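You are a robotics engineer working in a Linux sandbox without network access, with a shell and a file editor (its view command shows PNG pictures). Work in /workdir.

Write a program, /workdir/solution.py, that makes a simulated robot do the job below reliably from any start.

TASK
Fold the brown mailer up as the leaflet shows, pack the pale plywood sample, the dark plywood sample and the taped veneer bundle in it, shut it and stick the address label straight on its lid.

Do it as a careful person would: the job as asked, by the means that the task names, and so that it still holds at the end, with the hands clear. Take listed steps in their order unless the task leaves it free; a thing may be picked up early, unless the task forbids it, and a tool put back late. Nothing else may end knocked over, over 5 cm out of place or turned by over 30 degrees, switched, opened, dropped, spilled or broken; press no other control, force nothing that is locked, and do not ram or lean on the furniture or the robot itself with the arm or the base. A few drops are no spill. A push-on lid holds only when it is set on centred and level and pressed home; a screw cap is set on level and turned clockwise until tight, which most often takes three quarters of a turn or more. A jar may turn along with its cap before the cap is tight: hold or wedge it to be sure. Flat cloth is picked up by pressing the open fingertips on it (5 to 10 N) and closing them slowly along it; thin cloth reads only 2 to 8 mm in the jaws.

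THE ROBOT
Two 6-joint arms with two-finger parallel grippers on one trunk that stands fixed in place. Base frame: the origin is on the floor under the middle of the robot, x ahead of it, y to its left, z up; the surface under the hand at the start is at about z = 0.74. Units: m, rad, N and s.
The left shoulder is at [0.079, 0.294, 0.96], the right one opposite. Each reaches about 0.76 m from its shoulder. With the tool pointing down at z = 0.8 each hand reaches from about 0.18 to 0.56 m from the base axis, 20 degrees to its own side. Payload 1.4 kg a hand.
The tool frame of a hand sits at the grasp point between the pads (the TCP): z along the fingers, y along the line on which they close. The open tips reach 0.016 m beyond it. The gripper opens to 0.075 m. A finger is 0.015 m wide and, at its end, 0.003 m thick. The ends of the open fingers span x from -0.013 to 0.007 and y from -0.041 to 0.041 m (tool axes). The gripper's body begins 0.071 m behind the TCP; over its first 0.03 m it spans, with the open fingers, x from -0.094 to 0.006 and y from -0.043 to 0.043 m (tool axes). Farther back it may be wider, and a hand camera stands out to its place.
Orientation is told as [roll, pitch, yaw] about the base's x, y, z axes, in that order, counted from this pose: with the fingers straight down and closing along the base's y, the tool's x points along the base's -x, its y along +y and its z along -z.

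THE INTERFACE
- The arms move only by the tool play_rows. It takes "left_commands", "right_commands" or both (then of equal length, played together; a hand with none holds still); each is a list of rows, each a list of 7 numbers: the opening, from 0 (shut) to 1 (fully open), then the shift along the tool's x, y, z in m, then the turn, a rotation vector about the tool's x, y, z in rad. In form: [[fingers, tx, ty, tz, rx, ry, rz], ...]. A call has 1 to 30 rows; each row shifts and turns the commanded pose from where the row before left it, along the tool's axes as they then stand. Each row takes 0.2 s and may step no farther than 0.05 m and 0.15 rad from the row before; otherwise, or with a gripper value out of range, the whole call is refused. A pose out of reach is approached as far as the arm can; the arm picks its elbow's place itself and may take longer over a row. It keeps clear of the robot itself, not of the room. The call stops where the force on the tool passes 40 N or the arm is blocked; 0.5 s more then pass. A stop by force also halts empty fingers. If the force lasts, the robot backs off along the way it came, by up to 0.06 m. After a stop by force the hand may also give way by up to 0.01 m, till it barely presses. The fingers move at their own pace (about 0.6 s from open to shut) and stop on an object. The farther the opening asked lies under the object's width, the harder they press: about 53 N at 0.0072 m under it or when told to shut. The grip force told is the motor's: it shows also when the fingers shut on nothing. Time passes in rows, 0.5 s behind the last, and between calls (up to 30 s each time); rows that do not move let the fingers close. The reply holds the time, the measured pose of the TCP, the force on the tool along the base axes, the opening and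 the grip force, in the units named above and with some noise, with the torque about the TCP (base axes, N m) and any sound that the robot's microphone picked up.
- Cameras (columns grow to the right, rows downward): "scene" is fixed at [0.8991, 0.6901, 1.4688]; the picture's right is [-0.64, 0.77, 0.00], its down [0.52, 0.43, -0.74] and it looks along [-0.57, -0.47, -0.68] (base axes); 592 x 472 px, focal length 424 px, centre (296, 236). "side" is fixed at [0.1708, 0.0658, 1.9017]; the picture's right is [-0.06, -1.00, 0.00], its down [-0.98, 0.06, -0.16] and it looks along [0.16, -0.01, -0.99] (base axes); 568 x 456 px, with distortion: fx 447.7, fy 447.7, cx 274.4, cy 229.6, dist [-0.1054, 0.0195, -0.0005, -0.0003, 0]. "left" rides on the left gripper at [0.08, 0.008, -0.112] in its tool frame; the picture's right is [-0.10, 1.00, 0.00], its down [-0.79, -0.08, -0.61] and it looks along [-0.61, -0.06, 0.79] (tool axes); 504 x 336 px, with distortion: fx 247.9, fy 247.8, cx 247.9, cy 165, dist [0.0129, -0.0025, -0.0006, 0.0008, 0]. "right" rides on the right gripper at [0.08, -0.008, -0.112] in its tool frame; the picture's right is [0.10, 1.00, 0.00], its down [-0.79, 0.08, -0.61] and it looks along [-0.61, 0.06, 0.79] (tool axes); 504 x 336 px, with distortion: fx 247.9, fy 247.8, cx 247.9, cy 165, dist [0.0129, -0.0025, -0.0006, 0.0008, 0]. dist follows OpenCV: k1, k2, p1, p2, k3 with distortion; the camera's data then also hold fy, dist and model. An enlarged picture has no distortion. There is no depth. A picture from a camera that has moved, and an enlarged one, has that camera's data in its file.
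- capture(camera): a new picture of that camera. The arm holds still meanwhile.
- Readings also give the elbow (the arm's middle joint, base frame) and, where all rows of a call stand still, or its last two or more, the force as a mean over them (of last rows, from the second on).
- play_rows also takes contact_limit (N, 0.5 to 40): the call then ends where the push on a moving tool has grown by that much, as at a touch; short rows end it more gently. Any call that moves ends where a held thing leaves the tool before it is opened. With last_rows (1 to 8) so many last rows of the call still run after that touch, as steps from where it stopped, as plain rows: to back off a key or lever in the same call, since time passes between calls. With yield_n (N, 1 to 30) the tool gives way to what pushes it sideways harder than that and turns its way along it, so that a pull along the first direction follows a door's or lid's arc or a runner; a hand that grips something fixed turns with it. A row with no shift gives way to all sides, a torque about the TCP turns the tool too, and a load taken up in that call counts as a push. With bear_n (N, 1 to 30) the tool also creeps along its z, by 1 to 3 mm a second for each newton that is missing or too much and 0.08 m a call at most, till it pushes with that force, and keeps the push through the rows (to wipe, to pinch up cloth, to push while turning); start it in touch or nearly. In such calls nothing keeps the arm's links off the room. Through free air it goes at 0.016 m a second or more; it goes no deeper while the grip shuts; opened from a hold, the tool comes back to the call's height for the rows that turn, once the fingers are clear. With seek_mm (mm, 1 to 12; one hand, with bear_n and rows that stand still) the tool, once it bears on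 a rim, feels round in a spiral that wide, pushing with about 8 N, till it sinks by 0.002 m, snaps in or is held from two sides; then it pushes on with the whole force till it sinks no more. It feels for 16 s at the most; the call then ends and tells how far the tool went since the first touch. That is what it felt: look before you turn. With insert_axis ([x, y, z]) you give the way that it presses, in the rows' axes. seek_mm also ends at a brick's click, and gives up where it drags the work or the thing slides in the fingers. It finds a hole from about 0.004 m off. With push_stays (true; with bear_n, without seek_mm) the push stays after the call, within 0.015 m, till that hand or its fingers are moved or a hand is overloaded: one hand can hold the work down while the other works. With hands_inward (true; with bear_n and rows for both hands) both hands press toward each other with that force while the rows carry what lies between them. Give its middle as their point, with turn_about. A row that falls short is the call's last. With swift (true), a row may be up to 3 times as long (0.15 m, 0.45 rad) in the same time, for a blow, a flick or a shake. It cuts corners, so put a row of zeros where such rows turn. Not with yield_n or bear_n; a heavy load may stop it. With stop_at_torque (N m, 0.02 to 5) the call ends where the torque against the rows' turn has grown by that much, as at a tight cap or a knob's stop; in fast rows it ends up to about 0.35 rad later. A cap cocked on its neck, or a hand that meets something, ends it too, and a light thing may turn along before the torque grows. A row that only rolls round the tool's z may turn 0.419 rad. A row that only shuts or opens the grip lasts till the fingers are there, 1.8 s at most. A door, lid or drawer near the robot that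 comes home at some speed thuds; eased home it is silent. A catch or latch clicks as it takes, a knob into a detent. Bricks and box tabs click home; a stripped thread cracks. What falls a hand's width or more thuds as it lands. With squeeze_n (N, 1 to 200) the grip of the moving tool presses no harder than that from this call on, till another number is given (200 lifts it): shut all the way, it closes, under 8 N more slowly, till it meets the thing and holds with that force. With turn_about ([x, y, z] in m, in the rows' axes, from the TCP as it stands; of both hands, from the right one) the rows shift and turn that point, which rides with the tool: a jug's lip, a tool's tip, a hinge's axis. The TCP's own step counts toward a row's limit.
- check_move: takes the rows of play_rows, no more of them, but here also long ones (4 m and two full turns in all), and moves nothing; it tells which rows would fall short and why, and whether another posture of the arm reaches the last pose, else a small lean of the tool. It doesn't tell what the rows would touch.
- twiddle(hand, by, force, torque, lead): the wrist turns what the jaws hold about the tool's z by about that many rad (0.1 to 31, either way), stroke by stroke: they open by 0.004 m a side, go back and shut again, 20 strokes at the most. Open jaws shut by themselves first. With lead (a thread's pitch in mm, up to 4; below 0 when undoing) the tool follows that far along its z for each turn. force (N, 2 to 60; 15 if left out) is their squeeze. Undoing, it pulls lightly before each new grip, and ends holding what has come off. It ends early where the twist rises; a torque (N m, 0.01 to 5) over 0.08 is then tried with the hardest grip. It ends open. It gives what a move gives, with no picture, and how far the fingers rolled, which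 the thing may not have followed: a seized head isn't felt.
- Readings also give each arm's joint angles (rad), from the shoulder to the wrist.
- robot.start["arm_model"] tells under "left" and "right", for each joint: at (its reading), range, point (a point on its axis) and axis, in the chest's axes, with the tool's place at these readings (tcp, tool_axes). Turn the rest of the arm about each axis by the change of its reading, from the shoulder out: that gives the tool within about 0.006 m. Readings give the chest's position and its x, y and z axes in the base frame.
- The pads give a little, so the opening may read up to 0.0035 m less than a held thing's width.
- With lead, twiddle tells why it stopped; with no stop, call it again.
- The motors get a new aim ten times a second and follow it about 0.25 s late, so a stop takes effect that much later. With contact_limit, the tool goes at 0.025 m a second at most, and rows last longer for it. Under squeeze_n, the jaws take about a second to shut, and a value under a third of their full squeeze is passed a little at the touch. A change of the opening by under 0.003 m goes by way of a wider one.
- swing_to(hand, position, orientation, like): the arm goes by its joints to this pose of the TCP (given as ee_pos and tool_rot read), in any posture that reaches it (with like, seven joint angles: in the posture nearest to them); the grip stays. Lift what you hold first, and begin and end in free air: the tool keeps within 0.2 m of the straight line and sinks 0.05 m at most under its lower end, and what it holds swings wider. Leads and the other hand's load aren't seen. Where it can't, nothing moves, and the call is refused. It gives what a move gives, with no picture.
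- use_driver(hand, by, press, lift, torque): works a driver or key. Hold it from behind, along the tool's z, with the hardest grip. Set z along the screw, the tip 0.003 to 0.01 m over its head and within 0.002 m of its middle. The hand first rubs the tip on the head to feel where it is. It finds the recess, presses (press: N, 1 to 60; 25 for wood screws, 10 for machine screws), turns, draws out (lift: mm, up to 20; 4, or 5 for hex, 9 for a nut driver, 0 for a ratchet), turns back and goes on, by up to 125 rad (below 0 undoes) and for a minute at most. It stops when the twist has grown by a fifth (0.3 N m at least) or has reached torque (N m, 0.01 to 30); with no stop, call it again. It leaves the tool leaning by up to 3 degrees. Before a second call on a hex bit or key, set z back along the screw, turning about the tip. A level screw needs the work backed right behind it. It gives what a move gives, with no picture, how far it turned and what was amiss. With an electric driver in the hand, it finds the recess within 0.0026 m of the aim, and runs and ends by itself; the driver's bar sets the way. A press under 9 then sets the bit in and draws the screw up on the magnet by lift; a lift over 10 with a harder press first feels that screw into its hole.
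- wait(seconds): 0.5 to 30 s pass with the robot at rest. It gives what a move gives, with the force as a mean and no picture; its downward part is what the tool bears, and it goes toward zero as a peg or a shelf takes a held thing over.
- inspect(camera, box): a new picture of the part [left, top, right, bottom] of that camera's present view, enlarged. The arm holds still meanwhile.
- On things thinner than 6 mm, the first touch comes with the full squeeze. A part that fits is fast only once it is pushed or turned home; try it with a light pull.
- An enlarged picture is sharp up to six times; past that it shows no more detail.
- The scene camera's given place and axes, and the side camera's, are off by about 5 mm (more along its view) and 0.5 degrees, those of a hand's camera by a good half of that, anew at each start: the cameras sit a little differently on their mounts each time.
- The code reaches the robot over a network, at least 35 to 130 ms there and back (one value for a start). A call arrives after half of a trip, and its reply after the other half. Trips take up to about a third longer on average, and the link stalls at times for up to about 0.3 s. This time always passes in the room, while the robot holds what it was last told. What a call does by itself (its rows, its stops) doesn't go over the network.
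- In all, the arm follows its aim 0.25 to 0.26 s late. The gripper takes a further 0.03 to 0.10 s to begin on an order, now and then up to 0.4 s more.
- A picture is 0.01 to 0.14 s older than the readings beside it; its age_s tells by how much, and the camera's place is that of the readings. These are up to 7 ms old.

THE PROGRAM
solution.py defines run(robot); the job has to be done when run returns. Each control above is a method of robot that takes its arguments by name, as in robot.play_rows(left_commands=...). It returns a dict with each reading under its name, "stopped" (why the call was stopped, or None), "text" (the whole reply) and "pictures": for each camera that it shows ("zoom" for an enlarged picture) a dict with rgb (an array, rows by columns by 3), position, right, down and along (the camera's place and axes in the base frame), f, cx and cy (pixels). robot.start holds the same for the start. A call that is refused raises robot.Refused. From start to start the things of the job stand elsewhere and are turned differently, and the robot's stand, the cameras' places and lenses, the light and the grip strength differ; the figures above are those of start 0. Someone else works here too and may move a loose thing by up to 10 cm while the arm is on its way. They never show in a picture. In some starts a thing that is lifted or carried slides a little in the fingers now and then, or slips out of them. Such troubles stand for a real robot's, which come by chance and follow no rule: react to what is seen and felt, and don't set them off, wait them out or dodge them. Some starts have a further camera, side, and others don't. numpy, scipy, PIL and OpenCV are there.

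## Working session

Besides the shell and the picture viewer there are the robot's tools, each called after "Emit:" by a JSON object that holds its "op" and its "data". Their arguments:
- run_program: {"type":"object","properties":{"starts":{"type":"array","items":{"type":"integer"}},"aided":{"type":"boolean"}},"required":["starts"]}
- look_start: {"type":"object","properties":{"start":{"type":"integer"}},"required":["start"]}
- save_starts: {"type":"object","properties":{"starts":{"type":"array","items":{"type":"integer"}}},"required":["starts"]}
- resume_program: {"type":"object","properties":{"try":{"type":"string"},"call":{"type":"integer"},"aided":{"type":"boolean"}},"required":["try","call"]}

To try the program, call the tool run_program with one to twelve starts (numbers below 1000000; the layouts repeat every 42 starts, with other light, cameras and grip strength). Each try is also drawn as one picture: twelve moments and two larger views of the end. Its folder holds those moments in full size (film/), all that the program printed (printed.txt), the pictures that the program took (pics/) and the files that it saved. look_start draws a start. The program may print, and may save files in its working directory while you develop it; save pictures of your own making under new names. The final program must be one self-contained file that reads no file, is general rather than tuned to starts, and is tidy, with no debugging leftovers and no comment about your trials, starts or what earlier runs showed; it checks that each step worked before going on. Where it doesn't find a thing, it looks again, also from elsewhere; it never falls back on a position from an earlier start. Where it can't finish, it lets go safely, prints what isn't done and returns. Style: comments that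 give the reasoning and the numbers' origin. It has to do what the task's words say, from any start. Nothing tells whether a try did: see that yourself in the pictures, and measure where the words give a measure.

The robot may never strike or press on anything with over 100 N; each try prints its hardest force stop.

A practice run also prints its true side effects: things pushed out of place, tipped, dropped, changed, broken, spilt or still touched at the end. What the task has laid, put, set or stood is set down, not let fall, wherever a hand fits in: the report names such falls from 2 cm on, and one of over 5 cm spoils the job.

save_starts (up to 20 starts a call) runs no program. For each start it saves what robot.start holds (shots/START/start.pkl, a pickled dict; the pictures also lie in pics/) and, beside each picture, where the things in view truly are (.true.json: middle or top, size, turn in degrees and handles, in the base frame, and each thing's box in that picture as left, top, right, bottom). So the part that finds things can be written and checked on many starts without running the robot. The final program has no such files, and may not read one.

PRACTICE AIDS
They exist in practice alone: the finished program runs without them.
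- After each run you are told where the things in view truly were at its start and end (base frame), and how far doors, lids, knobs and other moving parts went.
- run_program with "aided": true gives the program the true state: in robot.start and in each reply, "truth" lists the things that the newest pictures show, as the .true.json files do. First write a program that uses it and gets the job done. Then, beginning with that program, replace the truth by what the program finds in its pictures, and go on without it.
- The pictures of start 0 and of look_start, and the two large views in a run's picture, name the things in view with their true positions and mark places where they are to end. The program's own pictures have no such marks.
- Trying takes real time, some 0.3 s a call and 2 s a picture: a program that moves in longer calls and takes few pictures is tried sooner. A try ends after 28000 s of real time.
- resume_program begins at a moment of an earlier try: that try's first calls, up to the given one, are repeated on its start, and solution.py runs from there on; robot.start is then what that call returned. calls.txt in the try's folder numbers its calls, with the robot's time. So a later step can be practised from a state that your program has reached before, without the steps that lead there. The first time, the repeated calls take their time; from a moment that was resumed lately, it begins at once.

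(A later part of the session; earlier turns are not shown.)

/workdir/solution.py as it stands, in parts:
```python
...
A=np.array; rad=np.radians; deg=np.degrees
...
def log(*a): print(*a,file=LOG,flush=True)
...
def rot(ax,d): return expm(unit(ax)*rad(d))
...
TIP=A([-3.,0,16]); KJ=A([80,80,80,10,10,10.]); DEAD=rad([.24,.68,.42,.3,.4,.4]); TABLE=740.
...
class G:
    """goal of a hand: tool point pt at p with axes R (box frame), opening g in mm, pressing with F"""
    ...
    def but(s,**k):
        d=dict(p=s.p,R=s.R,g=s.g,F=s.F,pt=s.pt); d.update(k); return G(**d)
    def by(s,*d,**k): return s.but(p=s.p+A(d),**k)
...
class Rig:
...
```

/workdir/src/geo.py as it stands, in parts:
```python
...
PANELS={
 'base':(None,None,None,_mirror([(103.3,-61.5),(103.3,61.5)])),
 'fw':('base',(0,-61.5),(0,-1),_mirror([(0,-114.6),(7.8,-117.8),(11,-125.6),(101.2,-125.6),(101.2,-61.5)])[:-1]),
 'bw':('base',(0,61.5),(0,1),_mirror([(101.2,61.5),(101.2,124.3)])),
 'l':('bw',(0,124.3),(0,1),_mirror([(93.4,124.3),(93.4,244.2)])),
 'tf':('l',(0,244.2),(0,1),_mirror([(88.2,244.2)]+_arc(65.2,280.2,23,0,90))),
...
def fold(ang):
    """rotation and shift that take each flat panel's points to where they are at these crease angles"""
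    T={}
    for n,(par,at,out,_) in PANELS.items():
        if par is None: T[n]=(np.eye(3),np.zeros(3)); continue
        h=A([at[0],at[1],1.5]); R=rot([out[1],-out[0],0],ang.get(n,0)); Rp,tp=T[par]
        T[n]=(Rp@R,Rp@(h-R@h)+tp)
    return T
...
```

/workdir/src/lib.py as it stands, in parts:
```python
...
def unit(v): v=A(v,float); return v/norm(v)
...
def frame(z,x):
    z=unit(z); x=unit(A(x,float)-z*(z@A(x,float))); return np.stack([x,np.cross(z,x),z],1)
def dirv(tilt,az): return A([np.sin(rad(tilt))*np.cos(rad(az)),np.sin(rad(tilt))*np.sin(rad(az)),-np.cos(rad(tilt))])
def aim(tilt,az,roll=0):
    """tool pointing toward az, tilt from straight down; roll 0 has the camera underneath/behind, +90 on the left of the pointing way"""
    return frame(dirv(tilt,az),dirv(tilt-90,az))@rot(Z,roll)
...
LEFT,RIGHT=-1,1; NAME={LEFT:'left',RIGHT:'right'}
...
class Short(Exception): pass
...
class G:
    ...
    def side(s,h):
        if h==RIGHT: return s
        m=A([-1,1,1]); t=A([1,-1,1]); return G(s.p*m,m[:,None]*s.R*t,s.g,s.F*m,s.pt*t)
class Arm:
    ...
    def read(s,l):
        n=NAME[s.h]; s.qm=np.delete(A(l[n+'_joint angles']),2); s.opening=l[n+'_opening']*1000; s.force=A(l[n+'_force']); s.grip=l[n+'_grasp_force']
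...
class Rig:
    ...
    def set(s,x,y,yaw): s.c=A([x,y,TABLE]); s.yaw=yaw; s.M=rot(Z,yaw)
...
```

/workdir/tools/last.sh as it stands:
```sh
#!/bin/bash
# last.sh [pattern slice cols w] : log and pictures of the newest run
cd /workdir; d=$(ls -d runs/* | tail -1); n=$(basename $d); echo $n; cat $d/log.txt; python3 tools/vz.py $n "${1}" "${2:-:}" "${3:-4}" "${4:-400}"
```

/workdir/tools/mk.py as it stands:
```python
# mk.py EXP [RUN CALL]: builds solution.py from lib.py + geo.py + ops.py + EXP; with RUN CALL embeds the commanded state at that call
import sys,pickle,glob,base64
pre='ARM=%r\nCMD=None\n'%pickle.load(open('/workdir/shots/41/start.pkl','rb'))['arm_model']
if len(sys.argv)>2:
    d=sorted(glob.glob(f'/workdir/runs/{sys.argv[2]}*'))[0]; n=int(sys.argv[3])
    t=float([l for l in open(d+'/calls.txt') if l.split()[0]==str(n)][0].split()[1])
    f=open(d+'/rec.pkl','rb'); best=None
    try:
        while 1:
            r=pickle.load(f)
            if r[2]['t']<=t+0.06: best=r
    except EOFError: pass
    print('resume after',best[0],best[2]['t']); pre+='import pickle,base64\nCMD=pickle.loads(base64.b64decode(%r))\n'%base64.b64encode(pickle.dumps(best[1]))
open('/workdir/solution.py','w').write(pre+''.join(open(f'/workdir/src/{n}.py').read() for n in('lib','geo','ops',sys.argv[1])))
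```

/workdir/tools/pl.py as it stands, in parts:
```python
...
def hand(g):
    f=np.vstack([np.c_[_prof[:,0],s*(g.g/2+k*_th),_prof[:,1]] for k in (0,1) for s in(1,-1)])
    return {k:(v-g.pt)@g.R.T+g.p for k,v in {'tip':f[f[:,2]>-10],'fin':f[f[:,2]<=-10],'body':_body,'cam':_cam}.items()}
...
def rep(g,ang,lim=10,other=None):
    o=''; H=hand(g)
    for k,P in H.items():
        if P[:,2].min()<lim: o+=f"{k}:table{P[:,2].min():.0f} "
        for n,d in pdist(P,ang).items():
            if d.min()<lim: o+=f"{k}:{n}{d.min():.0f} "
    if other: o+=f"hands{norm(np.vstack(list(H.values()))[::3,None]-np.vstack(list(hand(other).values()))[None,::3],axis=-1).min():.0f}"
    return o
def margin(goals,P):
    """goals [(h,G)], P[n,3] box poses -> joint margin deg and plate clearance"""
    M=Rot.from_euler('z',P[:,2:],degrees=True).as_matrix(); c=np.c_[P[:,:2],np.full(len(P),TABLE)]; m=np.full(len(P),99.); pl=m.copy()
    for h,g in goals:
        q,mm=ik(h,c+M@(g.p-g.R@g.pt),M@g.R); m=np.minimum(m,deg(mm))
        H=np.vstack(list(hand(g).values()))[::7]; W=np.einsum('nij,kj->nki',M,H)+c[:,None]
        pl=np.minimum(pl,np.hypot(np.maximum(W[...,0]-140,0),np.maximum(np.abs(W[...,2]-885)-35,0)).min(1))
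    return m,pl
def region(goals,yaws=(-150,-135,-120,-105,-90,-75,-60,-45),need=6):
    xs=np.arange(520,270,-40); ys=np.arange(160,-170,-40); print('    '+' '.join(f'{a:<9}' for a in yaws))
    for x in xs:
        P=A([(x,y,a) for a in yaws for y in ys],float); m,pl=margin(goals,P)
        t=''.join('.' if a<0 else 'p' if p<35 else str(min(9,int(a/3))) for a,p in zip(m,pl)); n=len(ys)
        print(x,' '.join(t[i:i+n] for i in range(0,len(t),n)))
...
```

```bash
cd /workdir && cat > src/ops.py <<'E'
def arc(n,th,x,r,off=0,ang=None):
    """point r from the hinge of wall n (front/back), x along it, off outside its outer face; and the inward normal"""
    R,t=fold(dict(ang or {},**{n:th}))[n]; s=-1 if n=='fw' else 1
    return R@A([x,s*(61.5+r),-off])+t,R[:,2]
def moment(th,k): return k*rad(min(th,0.45*th+5.5))*1000
class Side:
    """steps are written for the right hand working on the box's right half; for the left hand they are mirrored"""
    def __init__(s,b,h): s.b=b; s.h=h; s.n='r' if h==RIGHT else 'l'
    def m(s,g): return [a.side(s.h) for a in g] if isinstance(g,list) else g.side(s.h)
    def go(s,W=None,H=None,**k): s.b.go({h:s.m(g) for h,g in((s.h,W),(-s.h,H)) if g is not None},**k)
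    def follow(s,W,**k): s.b.follow(s.h,s.m(W),**k)
    def at(s,pt=TIP,hand=1): return s.b.at(s.h*hand,pt*[1,s.h,1])*[s.h,1,1]
    def goal(s,pt=TIP,hand=1): return s.m(s.b.goal(s.h*hand,pt*[1,s.h,1]))
    def opening(s,hand=1): return s.b.arm[s.h*hand].opening
    def zoom(s,p=(0,0,30),w=400,cam='scene'): s.b.zoom(cam,A(p)*[s.h,1,1],w)
    def touch(s,g,hand=1,f=2,tag='touch'):
        k='W' if hand>0 else 'H'; s.go(**{k:g.by(0,0,20)}); s.go(**{k:g.by(0,0,-3,F=[0,0,-f])},v=8,tag=tag)
        return g.but(p=[*g.p[:2],s.at(g.pt,hand)[2]])
    def hold(s,g,N=25):
        s.go(H=[g.by(0,0,90),g.by(0,0,20)]); g=s.touch(g,-1); g=g.but(F=[0,0,-N]); s.go(H=g,tag='hold'); return g
    def unhold(s): g=s.goal(hand=-1); s.go(H=[g.but(F=[0,0,0]),g.by(0,0,90,F=[0,0,0])])
PARK=G([230,-60,170],aim(10,150,0),0)
def pinch(S,mid,out,cam,beta,top,press=22):
    ax=np.cross(out,Z); R0=frame(-Z*np.cos(rad(beta))-A(cam)*np.sin(rad(beta)),cam); RR=lambda t:rot(ax,t)@R0
    g=S.touch(G([*mid,3],RR(-3),75)); g=g.but(F=[0,0,-press]); S.go(g,tag='press')
    S.go(g.but(g=45),hold=1,squeeze_n=12,tag='close'); o=S.opening()
    pA=TIP-Y*np.sign(R0[:,1]@out)*(o/2+1.5); p=S.at(pA); p0=g.p+g.R@(pA-TIP); p[:2]=p0[:2]; g=G(p,RR(1),45,g.F,pA)
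    S.go(g,rows=5); g=g.but(R=RR(top)); S.go(g,w=.028,tag='tilt')
    S.go([g.but(F=[0,0,-3]),g.but(p=g.p-5*out+10*Z,g=75,F=[0,0,0]),g.but(p=g.p+60*Z,R=RR(0),g=75,F=[0,0,0])],v=25,tag='off',squeeze_n=200)
def front(S,extra=8):
    b=S.b; x=50; b.box()
    S.go(G([x,-91,100],frame(-Z,X),75),PARK.side(LEFT))
    for i in range(4):
        b.box(); pinch(S,(55,-88),-Y,X,15,24 if b.ang['fw']<4 else 34)
        if b.ang['fw']>14: break
    else: raise Short('pinch')
    b.box()
    def RR(t,be=25): return rot(X,t)@frame(dirv(be,180),X)
    pB=TIP+A([0,-np.sign(RR(0)[1,1])*15,0])
    S.go(G([x,-140,50],RR(35),30,pt=pB)); S.hold(G([-20,28,3],aim(30,0,0),0))
    g=S.touch(G([x,-134,5],RR(35),30,pt=pB)); S.go([g.by(0,0,4),g.by(0,19,7)],v=5,tag='under'); gs=[]
    for th in(30,45,60,80,100,120,135,142):
        p,n=arc('fw',th,x,50,np.interp(th,[30,55],[6,0])); t=np.interp(th,[100,140],[35,20]); r=arc('fw',th,x,0)[0]-p
        gs.append(G(p,RR(t),30,n*moment(th,.5)/53+unit(r)*np.interp(th,[45,70],[2,0]),pB))
    gs.append(gs[-1].but(F=gs[-1].F-extra*Z)); S.follow(gs,v=8,tags='fw',cap=4)
    S.go([G(arc('fw',th,x,50)[0],RR(25),30,pt=pB) for th in(130,100,70,55)]+[G([x,-110,100],RR(0),30,pt=pB)],v=20,tag='back'); S.unhold()
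def take(S,x=-45):
    """the holding hand takes the front wall"""
    b=S.b; b.box(); p,n=arc('fw',b.ang['fw'],x,28,-1.5); u=np.cross(n,X)*-1; u*=np.sign(u[2])
    g=G(p,frame(-u+.25*X,-X),40); S.go(H=[g.but(p=p+80*u),g.but(p=p+40*u)]); S.go(H=g,v=15); g=g.but(g=0); S.go(H=g,rows=3,hold=3,tag='take'); return g
def turned(g,R,c,d=(0,0,0)): return g.but(p=A(c)+R@(g.p-A(c))+A(d),R=R@g.R)
def drop(S,g):
    S.go(H=g,v=12); S.go(H=g.but(g=40),rows=2,hold=1); S.go(H=g.but(g=40,p=g.p-70*g.R[:,2]),tag='drop')
def back(S,extra=6):
    b=S.b; g=take(S); S.go(H=turned(g,rot(X,16),(0,-61.5,0),(0,0,15)),v=10,w=.06,tag='tip'); S.zoom((50,100,30),500)
    RR=lambda t,az:aim(t,az,90)
    S.go([G([200,180,120],RR(45,188)),G([175,185,40],RR(55,188))]); S.go([G([170,185,14],RR(55,188)),G([135,185,14],RR(55,188)),G([115,180,30],RR(55,188))],v=12,tag='under'); S.zoom((50,100,30),500)
    drop(S,g); b.box(); S.hold(G([5,-15,3],aim(38,10,0))); S.zoom((50,100,30),500)
    gs=[G([95,165,42],RR(55,188),0,[0,0,1.5])]
    for th,r,tilt,az in((35,95,55,190),(48,80,55,190),(62,60,55,192),(80,54,52,195),(100,54,48,195),(120,54,42,195),(135,54,35,190),(142,54,32,190)):
        p,n=arc('bw',th,75,r,5); gs.append(G(p,RR(tilt,az),0,n*moment(th,.5)/r))
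    S.follow(gs[:4],v=8,tags='bw',cap=4); S.zoom((50,50,80),450)
    gs.append(gs[-1].but(F=gs[-1].F-extra*Z)); S.follow(gs[4:],v=8,tags='bW',cap=5); S.zoom((50,50,80),450)
    S.go([G(arc('bw',th,75,52,5)[0],RR(50,195)) for th in(120,90,60)]+[G([190,110,50],RR(50,190))],v=20,tag='back')
def earpt(n,w,ph,r,s,off):
    """right ear of wall n (at w): point r from its hinge, s up, off outside its outer face, and its inward normal"""
    k=-1 if n=='fw' else 1; e='r'+n[0]+'e'; R,t=fold({n:w,e:ph})[e]; return R@A([100+r,k*(61.5+s),-off])+t,R[:,2]
def front_ear(S,extra=2):
    b=S.b; w=b.ang['fw']; e0=b.ang[S.n+'fe']; R=aim(22,180,0); gs=[]
    p,_=earpt('fw',w,e0,42,32,22); S.go([G(p+70*Z,R),G(p,R)],v=25,tag='ear')
    for ph in(0,30,60,90,120,145,165,178):
        p,n=earpt('fw',w,ph,40,32,np.interp(ph,[0,90,170],[7,12,7])); gs.append(G(p,R,0,n*moment(ph,.145)/42))
    gs.append(gs[-1].but(F=gs[-1].F+extra*n)); S.follow(gs,v=10,tags='fe',cap=3); S.zoom((50,-50,40),300)
    p=earpt('fw',w,150,42,32,10)[0]; S.go([G(p,R),G(p+[-15,10,70],R)],v=15,tag='back')
def back_ear(S,extra=2):
    b=S.b; w=b.ang['bw']; e0=b.ang[S.n+'be']; gs=[]
    p,_=earpt('bw',w,e0,48,30,22); R=aim(45,185,0); S.go([G(p+[50,0,20],R),G(p,R)],v=25,tag='ear')
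    for ph in(0,30,60,90,120,145,165,178):
        p,n=earpt('bw',w,ph,np.interp(ph,[0,90],[48,42]),30,np.interp(ph,[0,90,170],[6,6,4])); R=aim(np.interp(ph,[30,150],[45,35]),np.interp(ph,[30,150],[185,120]),0)
        gs.append(G(p,R,0,n*moment(ph,.145)/44))
    gs.append(gs[-1].but(F=gs[-1].F+extra*n)); S.follow(gs,v=10,tags='be',cap=3); S.zoom((50,50,40),300)
    p=earpt('bw',w,150,42,30,10)[0]; S.go([G(p,R),G(p+[-15,-25,70],R)],v=15,tag='back')
E
cat > src/x4.py <<'E'
def run(robot):
    b=Rig(robot); log(os.getcwd()); R,L=Side(b,RIGHT),Side(b,LEFT)
    try:
        front(L,6)
        back(R); back_ear(R); front_ear(R); R.zoom((0,0,60),500)
    except Short as e: log('FAIL',e); R.zoom((0,0,60),500)
E
cat > tools/dry.py <<'E'
exec(open('/workdir/tools/pl.py').read())
class Dry(Rig):
    def __init__(s,ang):
        s.ang=dict({k:0 for k in PANELS},**ang); s.rec=[]; s.cur={}; s.arm={h:type('a',(),{'opening':64}) for h in NAME}
    def box(s): pass
    def zoom(s,*a): pass
    def need(s,h): return A([0,0,1e-6])
    def at(s,h,pt=TIP): g=s.cur[h]; return g.p+g.R@(pt-g.pt)
    def goal(s,h,pt=TIP): return s.cur[h].but(p=s.at(h,pt),pt=pt)
    def go(s,T,tag='',**k):
        for h,gs in T.items():
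            for g in (gs if isinstance(gs,list) else [gs]): s.cur[h]=g; s.rec.append((h,g,tag,s.cur.get(-h)))
    def goals(s,h=None): return [(r[0],r[1]) for r in s.rec if h in(None,r[0])]
    def worst(s,P):
        for h,g,tag,o in s.rec:
            m,pl=margin([(h,g)],A([P],float))
            if m[0]<8 or pl[0]<35: print(tag,h,g.p,m,pl)
E
cat > /tmp/t.py <<'E'
exec(open('/workdir/tools/dry.py').read())
d=Dry(dict(fw=19)); front(Side(d,LEFT)); region(d.goals()); d.worst((460,-20,-127))
d=Dry(dict(fw=74)); back(Side(d,RIGHT)); region(d.goals()); d.worst((460,-20,-127))
for th,l in((74,0),(100,0),(142,-40)): print(rep(G([5,-15,3],aim(38,10,0)),dict(fw=74,bw=th,l=l)))
H=d.cur[-1]
for f,e in((back_ear,'rbe'),(front_ear,'rfe')):
  d=Dry(dict(fw=74,bw=74)); f(Side(d,RIGHT)); d.worst((460,-20,-127))
  for (h,g,tag,o),ph in zip(d.rec,(0,0,0,30,60,90,120,145,165,178,178,150,90)): print(tag,ph,rep(g,{'fw':74,'bw':74,'l':-10,'rlw':20,'rbe':88,e:ph},8,H))
E
python3 /tmp/t.py
```

```text
    -150      -135      -120      -105      -90       -75       -60       -45      
520 ......... ......... ......... ......... ......... ......... ......... .........
480 ......... ......... ......... ......... ......... ....01... ......... .........
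440 ......... ......... ......... 00....... .13320... ..ppppp.. ....ppp.. .........
400 ......... ......... ..0...... ppppp.... ..pppppp. .ppppppp. ..ppppp.. ....pp...
360 ......... ......... ..ppp.... ...pppp.. ...pppppp .ppppppp. .ppppppp. ..ppppp..
320 ......... ....p.... ....ppp.. ....pppp. ...pppppp .pppppppp pppppppp. .pppppp..
280 ......... ....pp... .....ppp. ....ppppp ...pppppp .pppppppp pppppppp. ppppppp..
tilt -1 [-55.  -54.5   1.8] [-43.] [99.]
off -1 [-55.  -54.5   1.8] [-43.] [99.]
off -1 [-55.  -49.5  11.8] [-48.1] [99.]
    -150      -135      -120      -105      -90       -75       -60       -45      
520 ......... ......... .1340.... ......... ......... ......... ......... .........
480 ......... ....1.... .246872.. ......... ......... ......... ......... .........
440 ......... ...0241.. .2579995. 011...... ......... ......... ......... .........
400 ......p.. ...13575. 036899974 346863... ......... ......... ......... .........
360 ......pp. ...pppppp 034579985 pppppppp. ......... ......... ......... .........
320 ........p ..ppppppp ppppppppp ..pppppp. .pppp.... ......... ......... .........
280 ......... ....ppppp ...pppppp ..ppppppp .pppppp.. ......... ......... .........
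tip:table-1 tip:base-1 body:fw7 
tip:table-1 tip:base-1 body:fw7 body:l5 
tip:table-1 tip:base-1 fin:l-1 body:fw7 body:l-1 body:tf-1 body:llw3 
ear 0 hands175
ear 0 tip:rbe8 fin:rlw-1 body:rlw1 hands126
be0 0 tip:rbe-1 fin:rlw-1 body:rlw-0 hands120
be1 30 tip:rbe-1 body:rlw1 hands112
be2 60 tip:rbe-1 hands89
be3 90 tip:rbe-0 hands64
be4 120 tip:rbe0 hands40
be5 145 tip:rbe0 hands25
be6 165 tip:rbe-0 hands17
be7 178 tip:bw1 tip:l5 tip:rbe-1 fin:l7 hands15
be8 178 tip:bw1 tip:l5 tip:rbe-1 fin:l7 hands15
back 150 tip:rbe6 hands24
back 90 hands25
ear 0 hands85
ear 0 tip:rfe6 fin:rfe6 hands63
fe0 0 tip:rfe-1 fin:rfe6 hands59
fe1 30 tip:rfe-1 hands56
fe2 60 tip:rfe-1 hands49
fe3 90 tip:rfe-0 hands33
fe4 120 tip:rfe1 hands11
fe5 145 tip:rfe3 hands4
fe6 165 tip:rfe4 hands3
fe7 178 tip:fw5 tip:rfe4 fin:fw6 fin:rfe6 hands4
fe8 178 tip:fw5 tip:rfe4 fin:fw6 fin:rfe6 hands4
back 150 tip:rfe5 hands4
back 90 hands17
```

```bash
cd /workdir && cat > /tmp/t.py <<'E'
exec(open('/workdir/tools/dry.py').read())
for be,top in((15,34),(30,34),(25,26)):
    print('pinch R',be,top); d=Dry(dict(fw=19)); pinch(Side(d,RIGHT),(55,-88),-Y,X,be,top); region(d.goals())
d=Dry(dict(fw=19)); front(Side(d,LEFT)); k=[i for i,r in enumerate(d.rec) if r[2]=='off'][-1]; d.rec=d.rec[k+1:]; print('spat L'); region(d.goals(LEFT)); print('hold R'); region(d.goals(RIGHT))
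d=Dry(dict(fw=74)); back(Side(d,RIGHT)); print('back R'); region(d.goals(RIGHT)); k=[i for i,r in enumerate(d.rec) if r[2]=='drop'][-1]; r=d.rec; d.rec=r[:k+1]; print('take L'); region(d.goals(LEFT)); d.rec=r[k+1:];print('hold L'); region(d.goals(LEFT))
E
python3 /tmp/t.py | grep -v '\-150'
```

```text
pinch R 15 34
520 ...399999 ..2799999 ....46665 ......000 ......... ......... ......... .........
480 ..2999999 .09999999 ..4999998 ...134444 .......00 ......... ......... .........
440 ..8999999 .69999999 079999999 ..5777776 ...023333 .......00 ......... .........
400 .39999999 299999999 899999999 189999999 .03456666 ....12333 ......011 .........
360 .pppppppp ppppppppp 999999998 999999997 057888888 ..1345556 ....12331 .....01..
320 ppppppppp ppppppppp ppppppppp ppppppppp ppppppppp .pppppppp ..0234562 ....122..
280 ppppppppp ppppppppp ppppppppp ppppppppp ppppppppp ppppppppp .pppppppp ...ppppp.
pinch R 30 34
520 .49999999 499999999 289999999 ..2677654 ......... ......... ......... .........
480 099999999 999999999 999999999 179999987 ...233221 ......... ......... .........
440 599999999 999999999 999999999 999999999 .46776554 .....000. ......... .........
400 ppppppppp 999999997 999999976 999999987 799999876 .02333332 ......... .........
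360 ppppppppp ppppppppp ppppppppp 999998654 999999877 356666654 ...01120. .........
320 ppppppppp ppppppppp ppppppppp ppppppppp ppppppppp 899998774 .1234441. ....00...
280 ppppppppp ppppppppp pppppppp. pppppppp. ppppppppp ppppppppp pppppppp. ..0122...
pinch R 25 26
520 ..7999999 .69999999 .59999999 ..3899987 ....23332 ......... ......... .........
480 .49999999 499999999 799999999 079999999 ..4667665 ....01111 ......... .........
440 .99999999 999999999 999999999 999999999 179999988 ..2344444 .....001. .........
400 499999999 999999998 999999997 999999998 999999999 056777775 ...12331. .........
360 ppppppppp ppppppppp ppppppppp 999999865 999999877 789999995 .2355652. ...021...
320 ppppppppp ppppppppp ppppppppp ppppppppp ppppppppp ppppppppp 35678862. ..2342...
280 ppppppppp ppppppppp ppppppppp pppppppp. ppppppppp ppppppppp pppppppp. 0346630..
spat L
520 ......... ......... ..035540. 369999981 678999995 689999994 999999990 9999994..
480 ......... .....02.. ..0468873 366799999 346799999 468999999 799999997 9999998..
440 ......... .....1342 ..1479998 333468999 013589999 ppppppppp ppppppppp ppppppp..
400 ......... .....2576 ..1456899 ppppppppp ..ppppppp .pppppppp ppppppppp pppppppp.
360 .......02 ....04688 ..ppppppp ...pppppp ...pppppp .pppppppp ppppppppp pppppppp.
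320 .......14 ....ppppp ....ppppp ....ppppp ...pppppp .pppppppp ppppppppp pppppppp.
280 ......ppp ....ppppp .....pppp ....ppppp ...pppppp .pppppppp ppppppppp ppppppp..
hold R
520 .39999999 .18999999 ..4999999 ...379999 .....2577 ......... ......... .........
480 399999999 299999999 .69999999 .17999999 ...599999 ....04665 .......00 .........
440 999999999 999999999 799999999 299999999 .29999999 ..0699997 ....24442 .........
400 999999999 999999999 999999999 999999999 499999999 .39999997 ..1677642 ....231..
360 999999999 999999999 999999999 999999999 999999999 499999998 .38999753 ..145420.
320 999999976 999999987 999999999 999999999 999999999 999999998 399999863 .2676531.
280 ppppppppp ppppppppp 999999876 999999998 999999999 999999999 999999974 28998642.
back R
520 999889999 999999999 688751... ......... ......... ......... ......... .........
480 876556899 999999999 99999961. ......... ......... ......... ......... .........
440 643223589 999999999 999999951 011...... ......... ......... ......... .........
400 ppp..pppp 776789999 999999974 999863... ......... ......... ......... .........
360 ......ppp ppppppppp 999999985 99998630. ......... ......... ......... .........
320 ........p ppppppppp 988999986 99999852. 45531.... ......... ......... .........
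280 ......... ....ppppp ppppppppp 999999741 9987520.. ......... ......... .........
take L
520 ......... ....12454 .13579998 689999999 999999996 99999997. 9999995.. 999992...
480 .......01 ....13567 .24689999 699999999 999999999 999999993 99999992. 999999...
440 .......12 ...024678 .25799999 678999999 679999999 799999998 99999997. 9999994..
400 ......023 ...135789 036899999 346899999 357999999 579999999 999999991 ppppppp..
360 .....0134 ...246899 034579999 ppppppppp ppppppppp ppppppppp ppppppppp ppppppp..
320 .....1346 ..0368999 ppppppppp ..ppppppp .pppppppp ppppppppp ppppppppp pppppppp.
280 ....03567 ..ppppppp ...pppppp ..ppppppp .pppppppp ppppppppp ppppppppp pppppppp.
hold L
520 ......... ......... 34440.... 9999961.. 99999971. 99999995. 99999996. 99999995.
480 ......... .0111.... 4688972.. 99999994. 999999993 999999996 999999996 999999994
440 ......... .024551.. 46999995. 999999996 999999999 999999999 999999999 999999999
400 ....120.. .1357985. 579999997 999999999 999999999 999999999 999999999 999999999
360 ...02453. .24699996 589999999 999999999 999999999 999999999 899999999 799999999
320 ...245774 035899999 699999999 999999999 899999999 679999999 568999999 ppppppppp
280 ..1357999 147999999 799999999 889999999 567999999 346899999 ppppppppp ppppppppp
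```

```bash
cd /workdir && python3 - <<'E'
s=open('src/ops.py').read()
s=s.replace('''def front(S,extra=8):
    b=S.b; x=50; b.box()
    S.go(G([x,-91,100],frame(-Z,X),75),PARK.side(LEFT))
    for i in range(4):
        b.box(); pinch(S,(55,-88),-Y,X,15,24 if b.ang['fw']<4 else 34)
        if b.ang['fw']>14: break
    else: raise Short('pinch')
    b.box()
    def RR(t,be=25)''','''def lift_front(S):
    b=S.b; x=50; b.box()
    S.go(G([x,-91,100],frame(-Z,X),75),G([-200,-150,170],aim(10,60,0)))
    for i in range(4):
        b.box(); pinch(S,(55,-88),-Y,X,20,24 if b.ang['fw']<4 else 34)
        if b.ang['fw']>14: break
    else: raise Short('pinch')
    S.go(G([120,0,120],aim(20,180,0)))
def front(S,extra=8,be=10):
    b=S.b; x=50; b.box()
    def RR(t)''')
s=s.replace("R=aim(45,185,0); S.go([G(p+[50,0,20],R),G(p,R)]","R=aim(48,188,90); S.go([G(p+[35,0,15],R),G(p,R)]")
s=s.replace("R=aim(np.interp(ph,[30,150],[45,35]),np.interp(ph,[30,150],[185,120]),0)","R=aim(np.interp(ph,[30,150],[48,35]),np.interp(ph,[30,150],[188,125]),np.interp(ph,[30,150],[90,10]))")
open('src/ops.py','w').write(s)
E
cat > src/x4.py <<'E'
def run(robot):
    b=Rig(robot); log(os.getcwd()); R,L=Side(b,RIGHT),Side(b,LEFT)
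    try:
        lift_front(R); front(L,6); R.go(G([200,0,150],aim(20,180,0)))
        back(R); R.unhold(); b.box(); R.hold(G([-45,0,3],aim(30,10,0)),20); back_ear(R); front_ear(R); R.zoom((0,0,60),500)
    except Short as e: log('FAIL',e); R.zoom((0,0,60),500)
E
cat > /tmp/t.py <<'E'
exec(open('/workdir/tools/dry.py').read())
d=Dry(dict(fw=19)); R,L=Side(d,RIGHT),Side(d,LEFT); lift_front(R); front(L); d.ang.update(fw=74); back(R); R.unhold(); d.ang.update(bw=74); H=R.hold(G([-45,0,3],aim(30,10,0))); back_ear(R); front_ear(R); d.worst((460,-20,-127))
for f,e in((back_ear,'rbe'),(front_ear,'rfe')):
  d=Dry(dict(fw=74,bw=74)); f(Side(d,RIGHT))
  for (h,g,tag,o),ph in zip(d.rec,(0,0,0,30,60,90,120,145,165,178,178,150,90)): print(tag,ph,rep(g,{'fw':74,'bw':74,'l':-10,'rlw':20,'rbe':88,e:ph},5,H))
E
python3 /tmp/t.py; python3 tools/mk.py x4
```

```text
 -1 [-45.   0.  93.] [6.4] [99.]
ear 0 hands208
ear 0 hands182
be0 0 tip:rbe-1 hands176
be1 30 tip:rbe-1 hands164
be2 60 tip:rbe1 body:rlw1 hands145
be3 90 tip:rbe3 fin:rlw3 body:rlw4 hands123
be4 120 tip:rbe1 body:rlw1 hands95
be5 145 tip:rbe0 hands65
be6 165 tip:rbe-0 hands54
be7 178 tip:bw1 tip:l3 tip:rbe-1 fin:l3 body:l3 body:rlw1 hands52
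be8 178 tip:bw1 tip:l3 tip:rbe-1 fin:l3 body:l3 body:rlw1 hands52
back 150 hands61
back 90 hands58
ear 0 hands116
ear 0 hands99
fe0 0 tip:rfe-1 hands93
fe1 30 tip:rfe-1 hands91
fe2 60 tip:rfe-1 hands82
fe3 90 tip:rfe-0 hands65
fe4 120 tip:rfe1 hands43
fe5 145 tip:rfe3 hands25
fe6 165 tip:rfe4 hands17
fe7 178 tip:fw5 tip:rfe4 hands11
fe8 178 tip:fw5 tip:rfe4 hands11
back 150 tip:rfe5 hands21
back 90 hands47
```

```bash
cd /workdir && sed -i 's/G(\[-45,0,3\],aim(30,10,0)),20/G([-60,0,3],aim(30,20,0)),20/' src/x4.py && python3 tools/mk.py x4
```

```text
(no output)
```

Emit:
{"op": "run_program", "data": {"starts": [39], "aided": true}}

```text
start 39: the program ran to its end; ended at 81 s after 44 calls; force stops 1, the hardest at 44 N; side effects: sample box front is still touched; sample label is still touched; picture: runs/032_start39/film.png
truly, at the start (base frame, m): brown mailer middle [0.461, -0.016, 0.741], turned -127.0 degrees; pale plywood sample middle [0.386, 0.362, 0.749], turned 89.0 degrees; brown mailer inside top [0.465, -0.018, 0.743], turned -127.0 degrees; dark plywood sample middle [0.608, 0.298, 0.749], turned 158.0 degrees; taped veneer bundle middle [0.37, -0.4, 0.749], turned 21.0 degrees; address label middle [0.594, -0.389, 0.815], turned -123.0 degrees; brown mailer front wall middle [0.387, 0.04, 0.741], turned to 0.0 degrees (shut 90.0, open 0.0); brown mailer right inner wall middle [0.339, -0.179, 0.741], turned to 0.0 degrees (shut 90.0, open 0.0); brown mailer right wall top middle [0.359, -0.152, 0.741], turned to 0.0 degrees (shut 90.0, open 0.0); brown mailer right front ear middle [0.312, -0.063, 0.741], turned to -0.0 degrees (shut 90.0, open 0.0); brown mailer right outer wall middle [0.38, -0.124, 0.741],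 turned to 0.0 degrees (shut 90.0, open 0.0); brown mailer left front ear middle [0.465, 0.141, 0.741], turned to -0.0 degrees (shut 90.0, open 0.0); brown mailer right back ear middle [0.458, -0.173, 0.741], turned to 0.0 degrees (shut 90.0, open 0.0); brown mailer left outer wall middle [0.543, 0.092, 0.741], turned to 0.0 degrees (shut 90.0, open 0.0); brown mailer left wall top middle [0.564, 0.12, 0.741], turned to 0.0 degrees (shut 90.0, open 0.0); brown mailer left inner wall middle [0.584, 0.147, 0.741], turned to 0.0 degrees (shut 90.0, open 0.0)
truly, at the end (base frame, m): brown mailer middle [0.458, -0.01, 0.75], turned -127.0 degrees; pale plywood sample middle [0.386, 0.362, 0.749], turned 89.0 degrees; brown mailer inside top [0.461, -0.012, 0.751], turned -127.0 degrees; dark plywood sample middle [0.608, 0.298, 0.749], turned 158.0 degrees; taped veneer bundle middle [0.37, -0.4, 0.749], turned 21.0 degrees; address label middle [0.594, -0.389, 0.815], turned -123.0 degrees; brown mailer front wall middle [0.395, 0.037, 0.778], turned to 55.1 degrees (shut 90.0, open 0.0); brown mailer left front ear middle [0.472, 0.139, 0.776], turned to -0.0 degrees (shut 90.0, open 0.0); brown mailer right lid wing middle [0.538, -0.213, 0.745], turned to 0.0 degrees (shut 90.0, open 0.0); brown mailer left outer wall middle [0.539, 0.099, 0.749], turned to 0.2 degrees (shut 90.0, open 0.0); brown mailer right back ear middle [0.456, -0.167, 0.748], turned to 0.1 degrees (shut 90.0, open 0.0); brown mailer left wall top middle [0.56, 0.127, 0.749], turned to -0.0 degrees (shut 90.0, open 0.0); brown mailer left inner wall middle [0.58, 0.154, 0.749], turned to -0.0 degrees (shut 90.0, open 0.0); brown mailer right front ear middle [0.32, -0.065, 0.778], turned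 to -0.1 degrees (shut 90.0, open 0.0); label feeder middle [0.625, -0.409, 0.777], turned -123.0 degrees; brown mailer back wall middle [0.533, -0.065, 0.747], turned to 0.0 degrees (shut 90.0, open 0.0)
truly, parts that move: brown mailer front wall turns from 90 (shut) to 0 (open) degrees: 0 at the start, 0 to 128.9 on the way, 55.1 at the end; brown mailer right inner wall turns from 90 (shut) to 0 (open) degrees: 0 at the start, 0 to 0 on the way, -0 at the end; brown mailer right wall top turns from 90 (shut) to 0 (open) degrees: 0 at the start, 0 to 0 on the way, -0 at the end; brown mailer right front ear turns from 90 (shut) to 0 (open) degrees: -0 at the start, -0.1 to -0 on the way, -0.1 at the end; brown mailer right outer wall turns from 90 (shut) to 0 (open) degrees: 0 at the start, 0 to 0.4 on the way, 0.2 at the end; brown mailer left front ear turns from 90 (shut) to 0 (open) degrees: -0 at the start, -0 to -0 on the way, -0 at the end; brown mailer right back ear turns from 90 (shut) to 0 (open) degrees: 0 at the start, 0 to 0.1 on the way, 0.1 at the end; brown mailer left outer wall turns from 90 (shut) to 0 (open) degrees: 0 at the start, 0 to 0.2 on the way, 0.2 at the end
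```

```bash
cd /workdir && tools/last.sh zoom : 4 450
```

```text
032_start39
/workdir/runs/032_start39
touch 5.1 R[60 -88 4] d[5 0 4] F[3 0 8] o75 box[0 0 1]0/0 
press 6.5 R[64 -89 2] d[9 -1 -2] F[0 0 20] o75 
close 12.3 R[64 -89 2] d[9 -1 -2] F[-1 -1 22] o67 box[0 -1 2]0/0 
tilt 18.2 R[63 -53 2] d[8 -1 -2] F[1 -1 24] o64 box[0 -1 1]0/0 fw=28
off 20.6 R[55 -54 63] d[0 -1 -1] F[-3 0 -1] o75 box[-1 0 2]1/0 fw=7
touch 22.7 R[62 -90 4] d[7 -2 4] F[3 0 9] o75 box[0 0 2]0/0 
press 24.1 R[67 -90 1] d[12 -2 -2] F[1 1 22] o75 
close 29.9 R[66 -93 2] d[11 -5 -2] F[1 -1 24] o61 box[0 -3 2]0/0 
tilt 36.3 R[64 -60 2] d[9 -3 -2] F[2 -1 24] o59 box[0 -2 2]0/0 fw=44
off 38.9 R[55 -58 64] d[0 -2 0] F[-5 2 -1] o75 box[0 -1 2]-1/0 fw=18
touch 46.5 R[24 22 5] d[4 -6 5] F[2 0 8] box[-1 0 1]0/0 
hold 48.0 R[32 18 0] d[12 -10 -6] F[1 0 23] 
touch 50.0 L[-46 -144 0] d[4 -10 -2] F[1 -5 12] o30 fw=15
under 51.6 L[-46 -142 0] d[4 -27 -6] F[2 -17 22] o30 
fw0 52.7 L[-50 -104 25] d[0 5 5] F[0 -2 -1] o30 box[-1 2 1]0/0 fw=33
fw1 53.9 L[-50 -96 36] d[0 4 2] F[-1 -3 -3] o30 fw=45
fw2 54.9 L[-50 -86 45] d[0 2 1] F[-1 -5 -4] o30 fw=57
fw3 56.0 L[-49 -64 54] d[1 8 4] F[0 -6 -1] o30 fw=83
fw4 57.2 L[-50 -42 57] d[0 12 6] F[0 -5 0] o30 box[-2 2 1]0/0 fw=106
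fw5 58.4 L[-50 -24 49] d[0 14 3] F[1 -7 3] o30 fw=126
fw6 59.4 L[-49 -24 48] d[1 3 10] F[-2 -12 11] o30 
fw7 60.2 L[-49 -24 48] d[1 -1 14] F[-2 -15 17] o30 
fw8 61.2 L[-47 -25 44] d[3 -2 11] F[-4 -15 24] o30 fw=129
back 64.4 L[-50 -112 99] d[0 -2 -1] F[0 -5 -1] o30 fw=72
take 73.3 L[-44 -70 28] d[1 1 0] F[-1 0 1] o2 box[-1 1 2]0/0 
tip 74.9 L[-45 -83 35] d[0 -5 -5] F[0 4 -1] o2 box[0 -6 10]0/2 fw=55
   !! stopped in row 7 (right hand): the force on the tool passed its limit at 44 N (the readings are from after the stop); the commanded pose is now the measured one
under 80.7 R[169 191 64] d[0 0 0] F[0 -1 2] box[0 -7 10]0/2 
FAIL stopped
2
```

View /workdir/view/s.png

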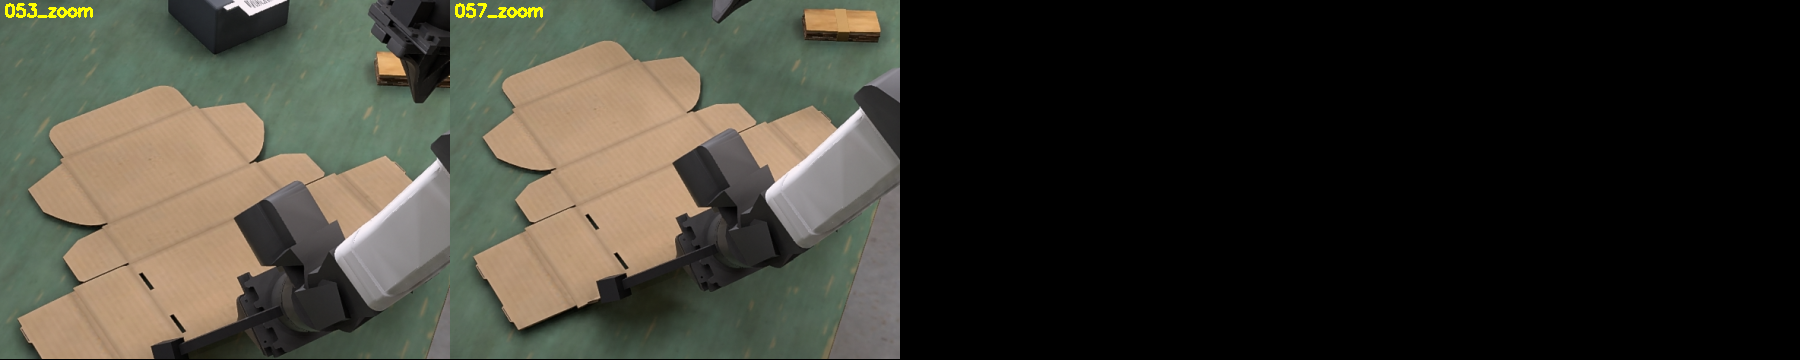

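```bash
cd /workdir
python3 - <<'E'
s=open('src/ops.py').read()
s=s.replace("def moment(th,k): return k*rad(min(th,0.45*th+5.5))*1000","def moment(th,k): return k*rad(min(th,0.36*th+10))*1000")
s=s.replace("S.hold(G([-20,28,3],aim(30,0,0),0))","S.hold(G([-55,28,3],aim(30,10,0),0))").replace("S.go([g.by(0,0,4),g.by(0,19,7)],v=5,tag='under')","S.go([g.by(0,0,9),g.by(0,19,10)],v=5,tag='under')")
a=s.index("def back(S"); e=s.index("    gs=[G([95,165,42]")
s=s[:a]+'''def move(S,x,y,yaw):
    b=S.b; g=take(S); d=b.M.T@(A([x,y,TABLE])-b.c); m=[S.h,1,1]
    g=turned(g,rot(Z,(yaw-b.yaw)*S.h),(0,0,0),d*m); S.go(H=g.by(0,0,3),v=15,w=.06,tag='move'); drop(S,g); b.box()
def back(S,extra=6):
    b=S.b; RR=lambda t,az:aim(t,az,90); S.go(G([120,200,100],aim(20,90,0),75),G([-150,-50,170],aim(20,30,0)))
    for i in range(4):
        b.box(); pinch(S,(119,200),X,-Y,20,36)
        if b.ang[S.n+'lw']>14: break
    else: raise Short('pinch')
    b.box(); S.go(G([160,198,50],RR(38,180))); S.hold(G([5,-12,3],aim(36,10,0)))
    g=S.touch(G([157,198,4],RR(38,180))); S.go([g.by(0,0,8),g.by(-20,0,9),G([125,190,28],RR(50,185),0,[0,0,1])],v=6,tag='under'); S.zoom((50,100,30),450)
'''+s[e:]
open('src/ops.py','w').write(s)
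s=open('tools/dry.py').read()
s=s.replace("ang); s.rec=[]","ang); s.set(400,0,-90); s.rec=[]").replace("            if m[0]<8 or pl[0]<35: print(tag,h,g.p,m,pl)","            gap=norm(np.vstack(list(hand(g).values()))[::3,None]-np.vstack(list(hand(o).values()))[None,::3],axis=-1).min() if o else 99\n            if m[0]<5 or pl[0]<35 or gap<25: print(tag,h,g.p,m,pl,'gap',round(gap))")
open('tools/dry.py','w').write(s)
E
cat > src/x4.py <<'E'
def run(robot):
    b=Rig(robot); R,L=Side(b,RIGHT),Side(b,LEFT)
    try:
        lift_front(R); front(L,6,20); R.go(G([200,0,150],aim(20,180,0)))
        move(R,420,-10,-120)
        back(R); R.unhold(); b.box(); R.hold(G([-60,0,3],aim(30,20,0)),20); back_ear(R); front_ear(R); R.zoom((0,0,60),500)
    except Short as e: log('FAIL',e); R.zoom((0,0,60),500)
E
cat > /tmp/t.py <<'E'
exec(open('/workdir/tools/dry.py').read())
d=Dry(dict(fw=19,rlw=19)); R,L=Side(d,RIGHT),Side(d,LEFT); lift_front(R); front(L,6,20); d.ang.update(fw=74);R.go(G([200,0,150],aim(20,180,0))); take(R); d.worst((450,0,-111)); d.rec=[]; print()
take(R); back(R); R.unhold(); d.ang.update(bw=74); H=R.hold(G([-60,0,3],aim(30,20,0))); back_ear(R); front_ear(R); d.worst((420,-10,-120))
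E
python3 /tmp/t.py; python3 tools/mk.py x4
```

```text
fw6 -1 [-50.  -27.2  37.9] [37.3] [99.] gap 17
fw7 -1 [-50.  -23.   33.5] [37.2] [99.] gap 14
fw8 -1 [-50.  -23.   33.5] [37.2] [99.] gap 14
back -1 [-50.  -30.5  40.8] [37.4] [99.] gap 21

tilt 1 [ 85.5 200.    1.8] [-33.2] [99.] gap 193
off 1 [ 85.5 200.    1.8] [-33.2] [99.] gap 193
off 1 [ 80.5 200.   11.8] [-37.7] [99.] gap 187
fe6 1 [ 63.6 -52.2  37.5] [57.1] [99.] gap 24
fe7 1 [ 60.3 -60.8  35. ] [57.] [99.] gap 22
fe8 1 [ 60.3 -60.8  35. ] [57.] [99.] gap 22
```

```bash
cd /workdir && tail -22 runs/032_start39/calls.txt | cut -c1-100; cat > src/x5.py <<'E'
def run(robot):
    b=Rig(robot); S=Side(b,RIGHT); g=S.goal(hand=-1); g0=g
    def inf():
        log('    ',{k:round(b.th['brown mailer '+k]['centre'][2]*1000-741.5) for k in('front wall','back wall','right lid wing','right back ear','lid','tuck flap') if 'brown mailer '+k in b.th},{k:b.ang.get(k) for k in('fw','bw','l')})
    for a,z in((0,0),(8,10),(16,15),(24,20),(32,25),(40,30)):
        S.go(H=turned(g0,rot(X,a),(0,-61.5,0),(0,0,z)),v=10,w=.06,tag=f'tip{a}'); S.zoom((50,150,30),300); inf()
    S.go(H=g0,v=10,w=.06,tag='down'); drop(S,g0); S.zoom((50,150,30),300); inf()
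    g0=take(S)
    for a,z in((0,20),(-5,40),(-10,70),(0,70),(10,70)):
        S.go(H=turned(g0,rot(X,a),(0,-61.5,0),(0,0,z)),v=10,w=.06,tag=f'ramp{a}'); S.zoom((50,150,30),300); inf()
    S.go(H=g0,v=10,w=.06,tag='down'); drop(S,g0); S.zoom((50,150,30),300); inf()
E
```

```text
23 50.0 s play_rows
24 51.6 s play_rows
25 52.7 s play_rows
26 53.9 s play_rows
27 54.9 s play_rows
28 56.0 s play_rows
29 57.2 s play_rows
30 58.4 s play_rows
31 59.4 s play_rows
32 60.2 s play_rows
33 61.2 s play_rows
34 64.4 s play_rows
35 66.6 s play_rows
36 68.2 s play_rows
37 69.8 s play_rows
38 71.0 s play_rows
39 73.3 s play_rows
40 74.9 s play_rows
41 75.0 s inspect
42 78.8 s play_rows
43 80.7 s play_rows
44 80.8 s inspect
```

```bash
cd /workdir && python3 tools/mk.py x5 032 39
```

```text
resume after take 73.3
```

Emit:
{"op": "resume_program", "data": {"try": "032_start39", "call": 39, "aided": true}}

```text
start 39: the program ran to its end; ended at 105 s after 36 calls; force stops 1, the hardest at 40 N; side effects: none; picture: runs/033_start39/film.png
truly, at the start (base frame, m): brown mailer middle [0.461, -0.016, 0.741], turned -127.0 degrees; pale plywood sample middle [0.386, 0.362, 0.749], turned 89.0 degrees; brown mailer inside top [0.465, -0.018, 0.743], turned -127.0 degrees; dark plywood sample middle [0.608, 0.298, 0.749], turned 158.0 degrees; taped veneer bundle middle [0.37, -0.4, 0.749], turned 21.0 degrees; address label middle [0.594, -0.389, 0.815], turned -123.0 degrees; brown mailer front wall middle [0.387, 0.04, 0.741], turned to 0.0 degrees (shut 90.0, open 0.0); brown mailer right inner wall middle [0.339, -0.179, 0.741], turned to 0.0 degrees (shut 90.0, open 0.0); brown mailer right wall top middle [0.359, -0.152, 0.741], turned to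 0.0 degrees (shut 90.0, open 0.0); brown mailer right front ear middle [0.312, -0.063, 0.741], turned to -0.0 degrees (shut 90.0, open 0.0); brown mailer right outer wall middle [0.38, -0.124, 0.741], turned to 0.0 degrees (shut 90.0, open 0.0); brown mailer left front ear middle [0.465, 0.141, 0.741], turned to -0.0 degrees (shut 90.0, open 0.0); brown mailer right back ear middle [0.458, -0.173, 0.741], turned to 0.0 degrees (shut 90.0, open 0.0); brown mailer left outer wall middle [0.543, 0.092, 0.741], turned to 0.0 degrees (shut 90.0, open 0.0); brown mailer left wall top middle [0.564, 0.12, 0.741], turned to 0.0 degrees (shut 90.0, open 0.0); brown mailer left inner wall middle [0.584, 0.147, 0.741], turned to 0.0 degrees (shut 90.0, open 0.0)
truly, at the end (base frame, m): brown mailer middle [0.492, -0.049, 0.742], turned -145.0 degrees; pale plywood sample middle [0.386, 0.362, 0.749], turned 89.0 degrees; brown mailer inside top [0.494, -0.052, 0.743], turned -145.0 degrees; dark plywood sample middle [0.608, 0.298, 0.749], turned 158.0 degrees; taped veneer bundle middle [0.37, -0.4, 0.749], turned 21.0 degrees; address label middle [0.594, -0.389, 0.815], turned -123.0 degrees; brown mailer left front ear middle [0.546, 0.098, 0.752], turned to -0.0 degrees (shut 90.0, open 0.0); brown mailer front wall middle [0.441, 0.026, 0.752], turned to 20.0 degrees (shut 90.0, open 0.0); brown mailer right wall top middle [0.352, -0.145, 0.742], turned to -0.0 degrees (shut 90.0, open 0.0); brown mailer right outer wall middle [0.381, -0.125, 0.742], turned to 0.0 degrees (shut 90.0, open 0.0); brown mailer right inner wall middle [0.324, -0.164, 0.742], turned to -0.0 degrees (shut 90.0, open 0.0); brown mailer right back ear middle [0.439, -0.196, 0.742], turned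 to 0.4 degrees (shut 90.0, open 0.0); brown mailer right front ear middle [0.336, -0.047, 0.752], turned to 0.0 degrees (shut 90.0, open 0.0); brown mailer left outer wall middle [0.603, 0.028, 0.742], turned to 0.0 degrees (shut 90.0, open 0.0); brown mailer left wall top middle [0.632, 0.048, 0.742], turned to -0.0 degrees (shut 90.0, open 0.0); brown mailer right lid wing middle [0.502, -0.267, 0.742], turned to 0.4 degrees (shut 90.0, open 0.0)
truly, parts that move: brown mailer front wall turns from 90 (shut) to 0 (open) degrees: 0 at the start, 0 to 48.2 on the way, 20 at the end; brown mailer right inner wall turns from 90 (shut) to 0 (open) degrees: 0 at the start, 0 to 0 on the way, -0 at the end; brown mailer right wall top turns from 90 (shut) to 0 (open) degrees: 0 at the start, 0 to 0 on the way, -0 at the end; brown mailer right front ear turns from 90 (shut) to 0 (open) degrees: -0 at the start, -0 to -0 on the way, 0 at the end; brown mailer right outer wall turns from 90 (shut) to 0 (open) degrees: 0 at the start, 0 to 0.4 on the way, 0 at the end; brown mailer left front ear turns from 90 (shut) to 0 (open) degrees: -0 at the start, -0 to -0 on the way, -0 at the end; brown mailer right back ear turns from 90 (shut) to 0 (open) degrees: 0 at the start, 0 to 0.4 on the way, 0.4 at the end; brown mailer left outer wall turns from 90 (shut) to 0 (open) degrees: 0 at the start, -0.2 to 0.1 on the way, 0 at the end
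```

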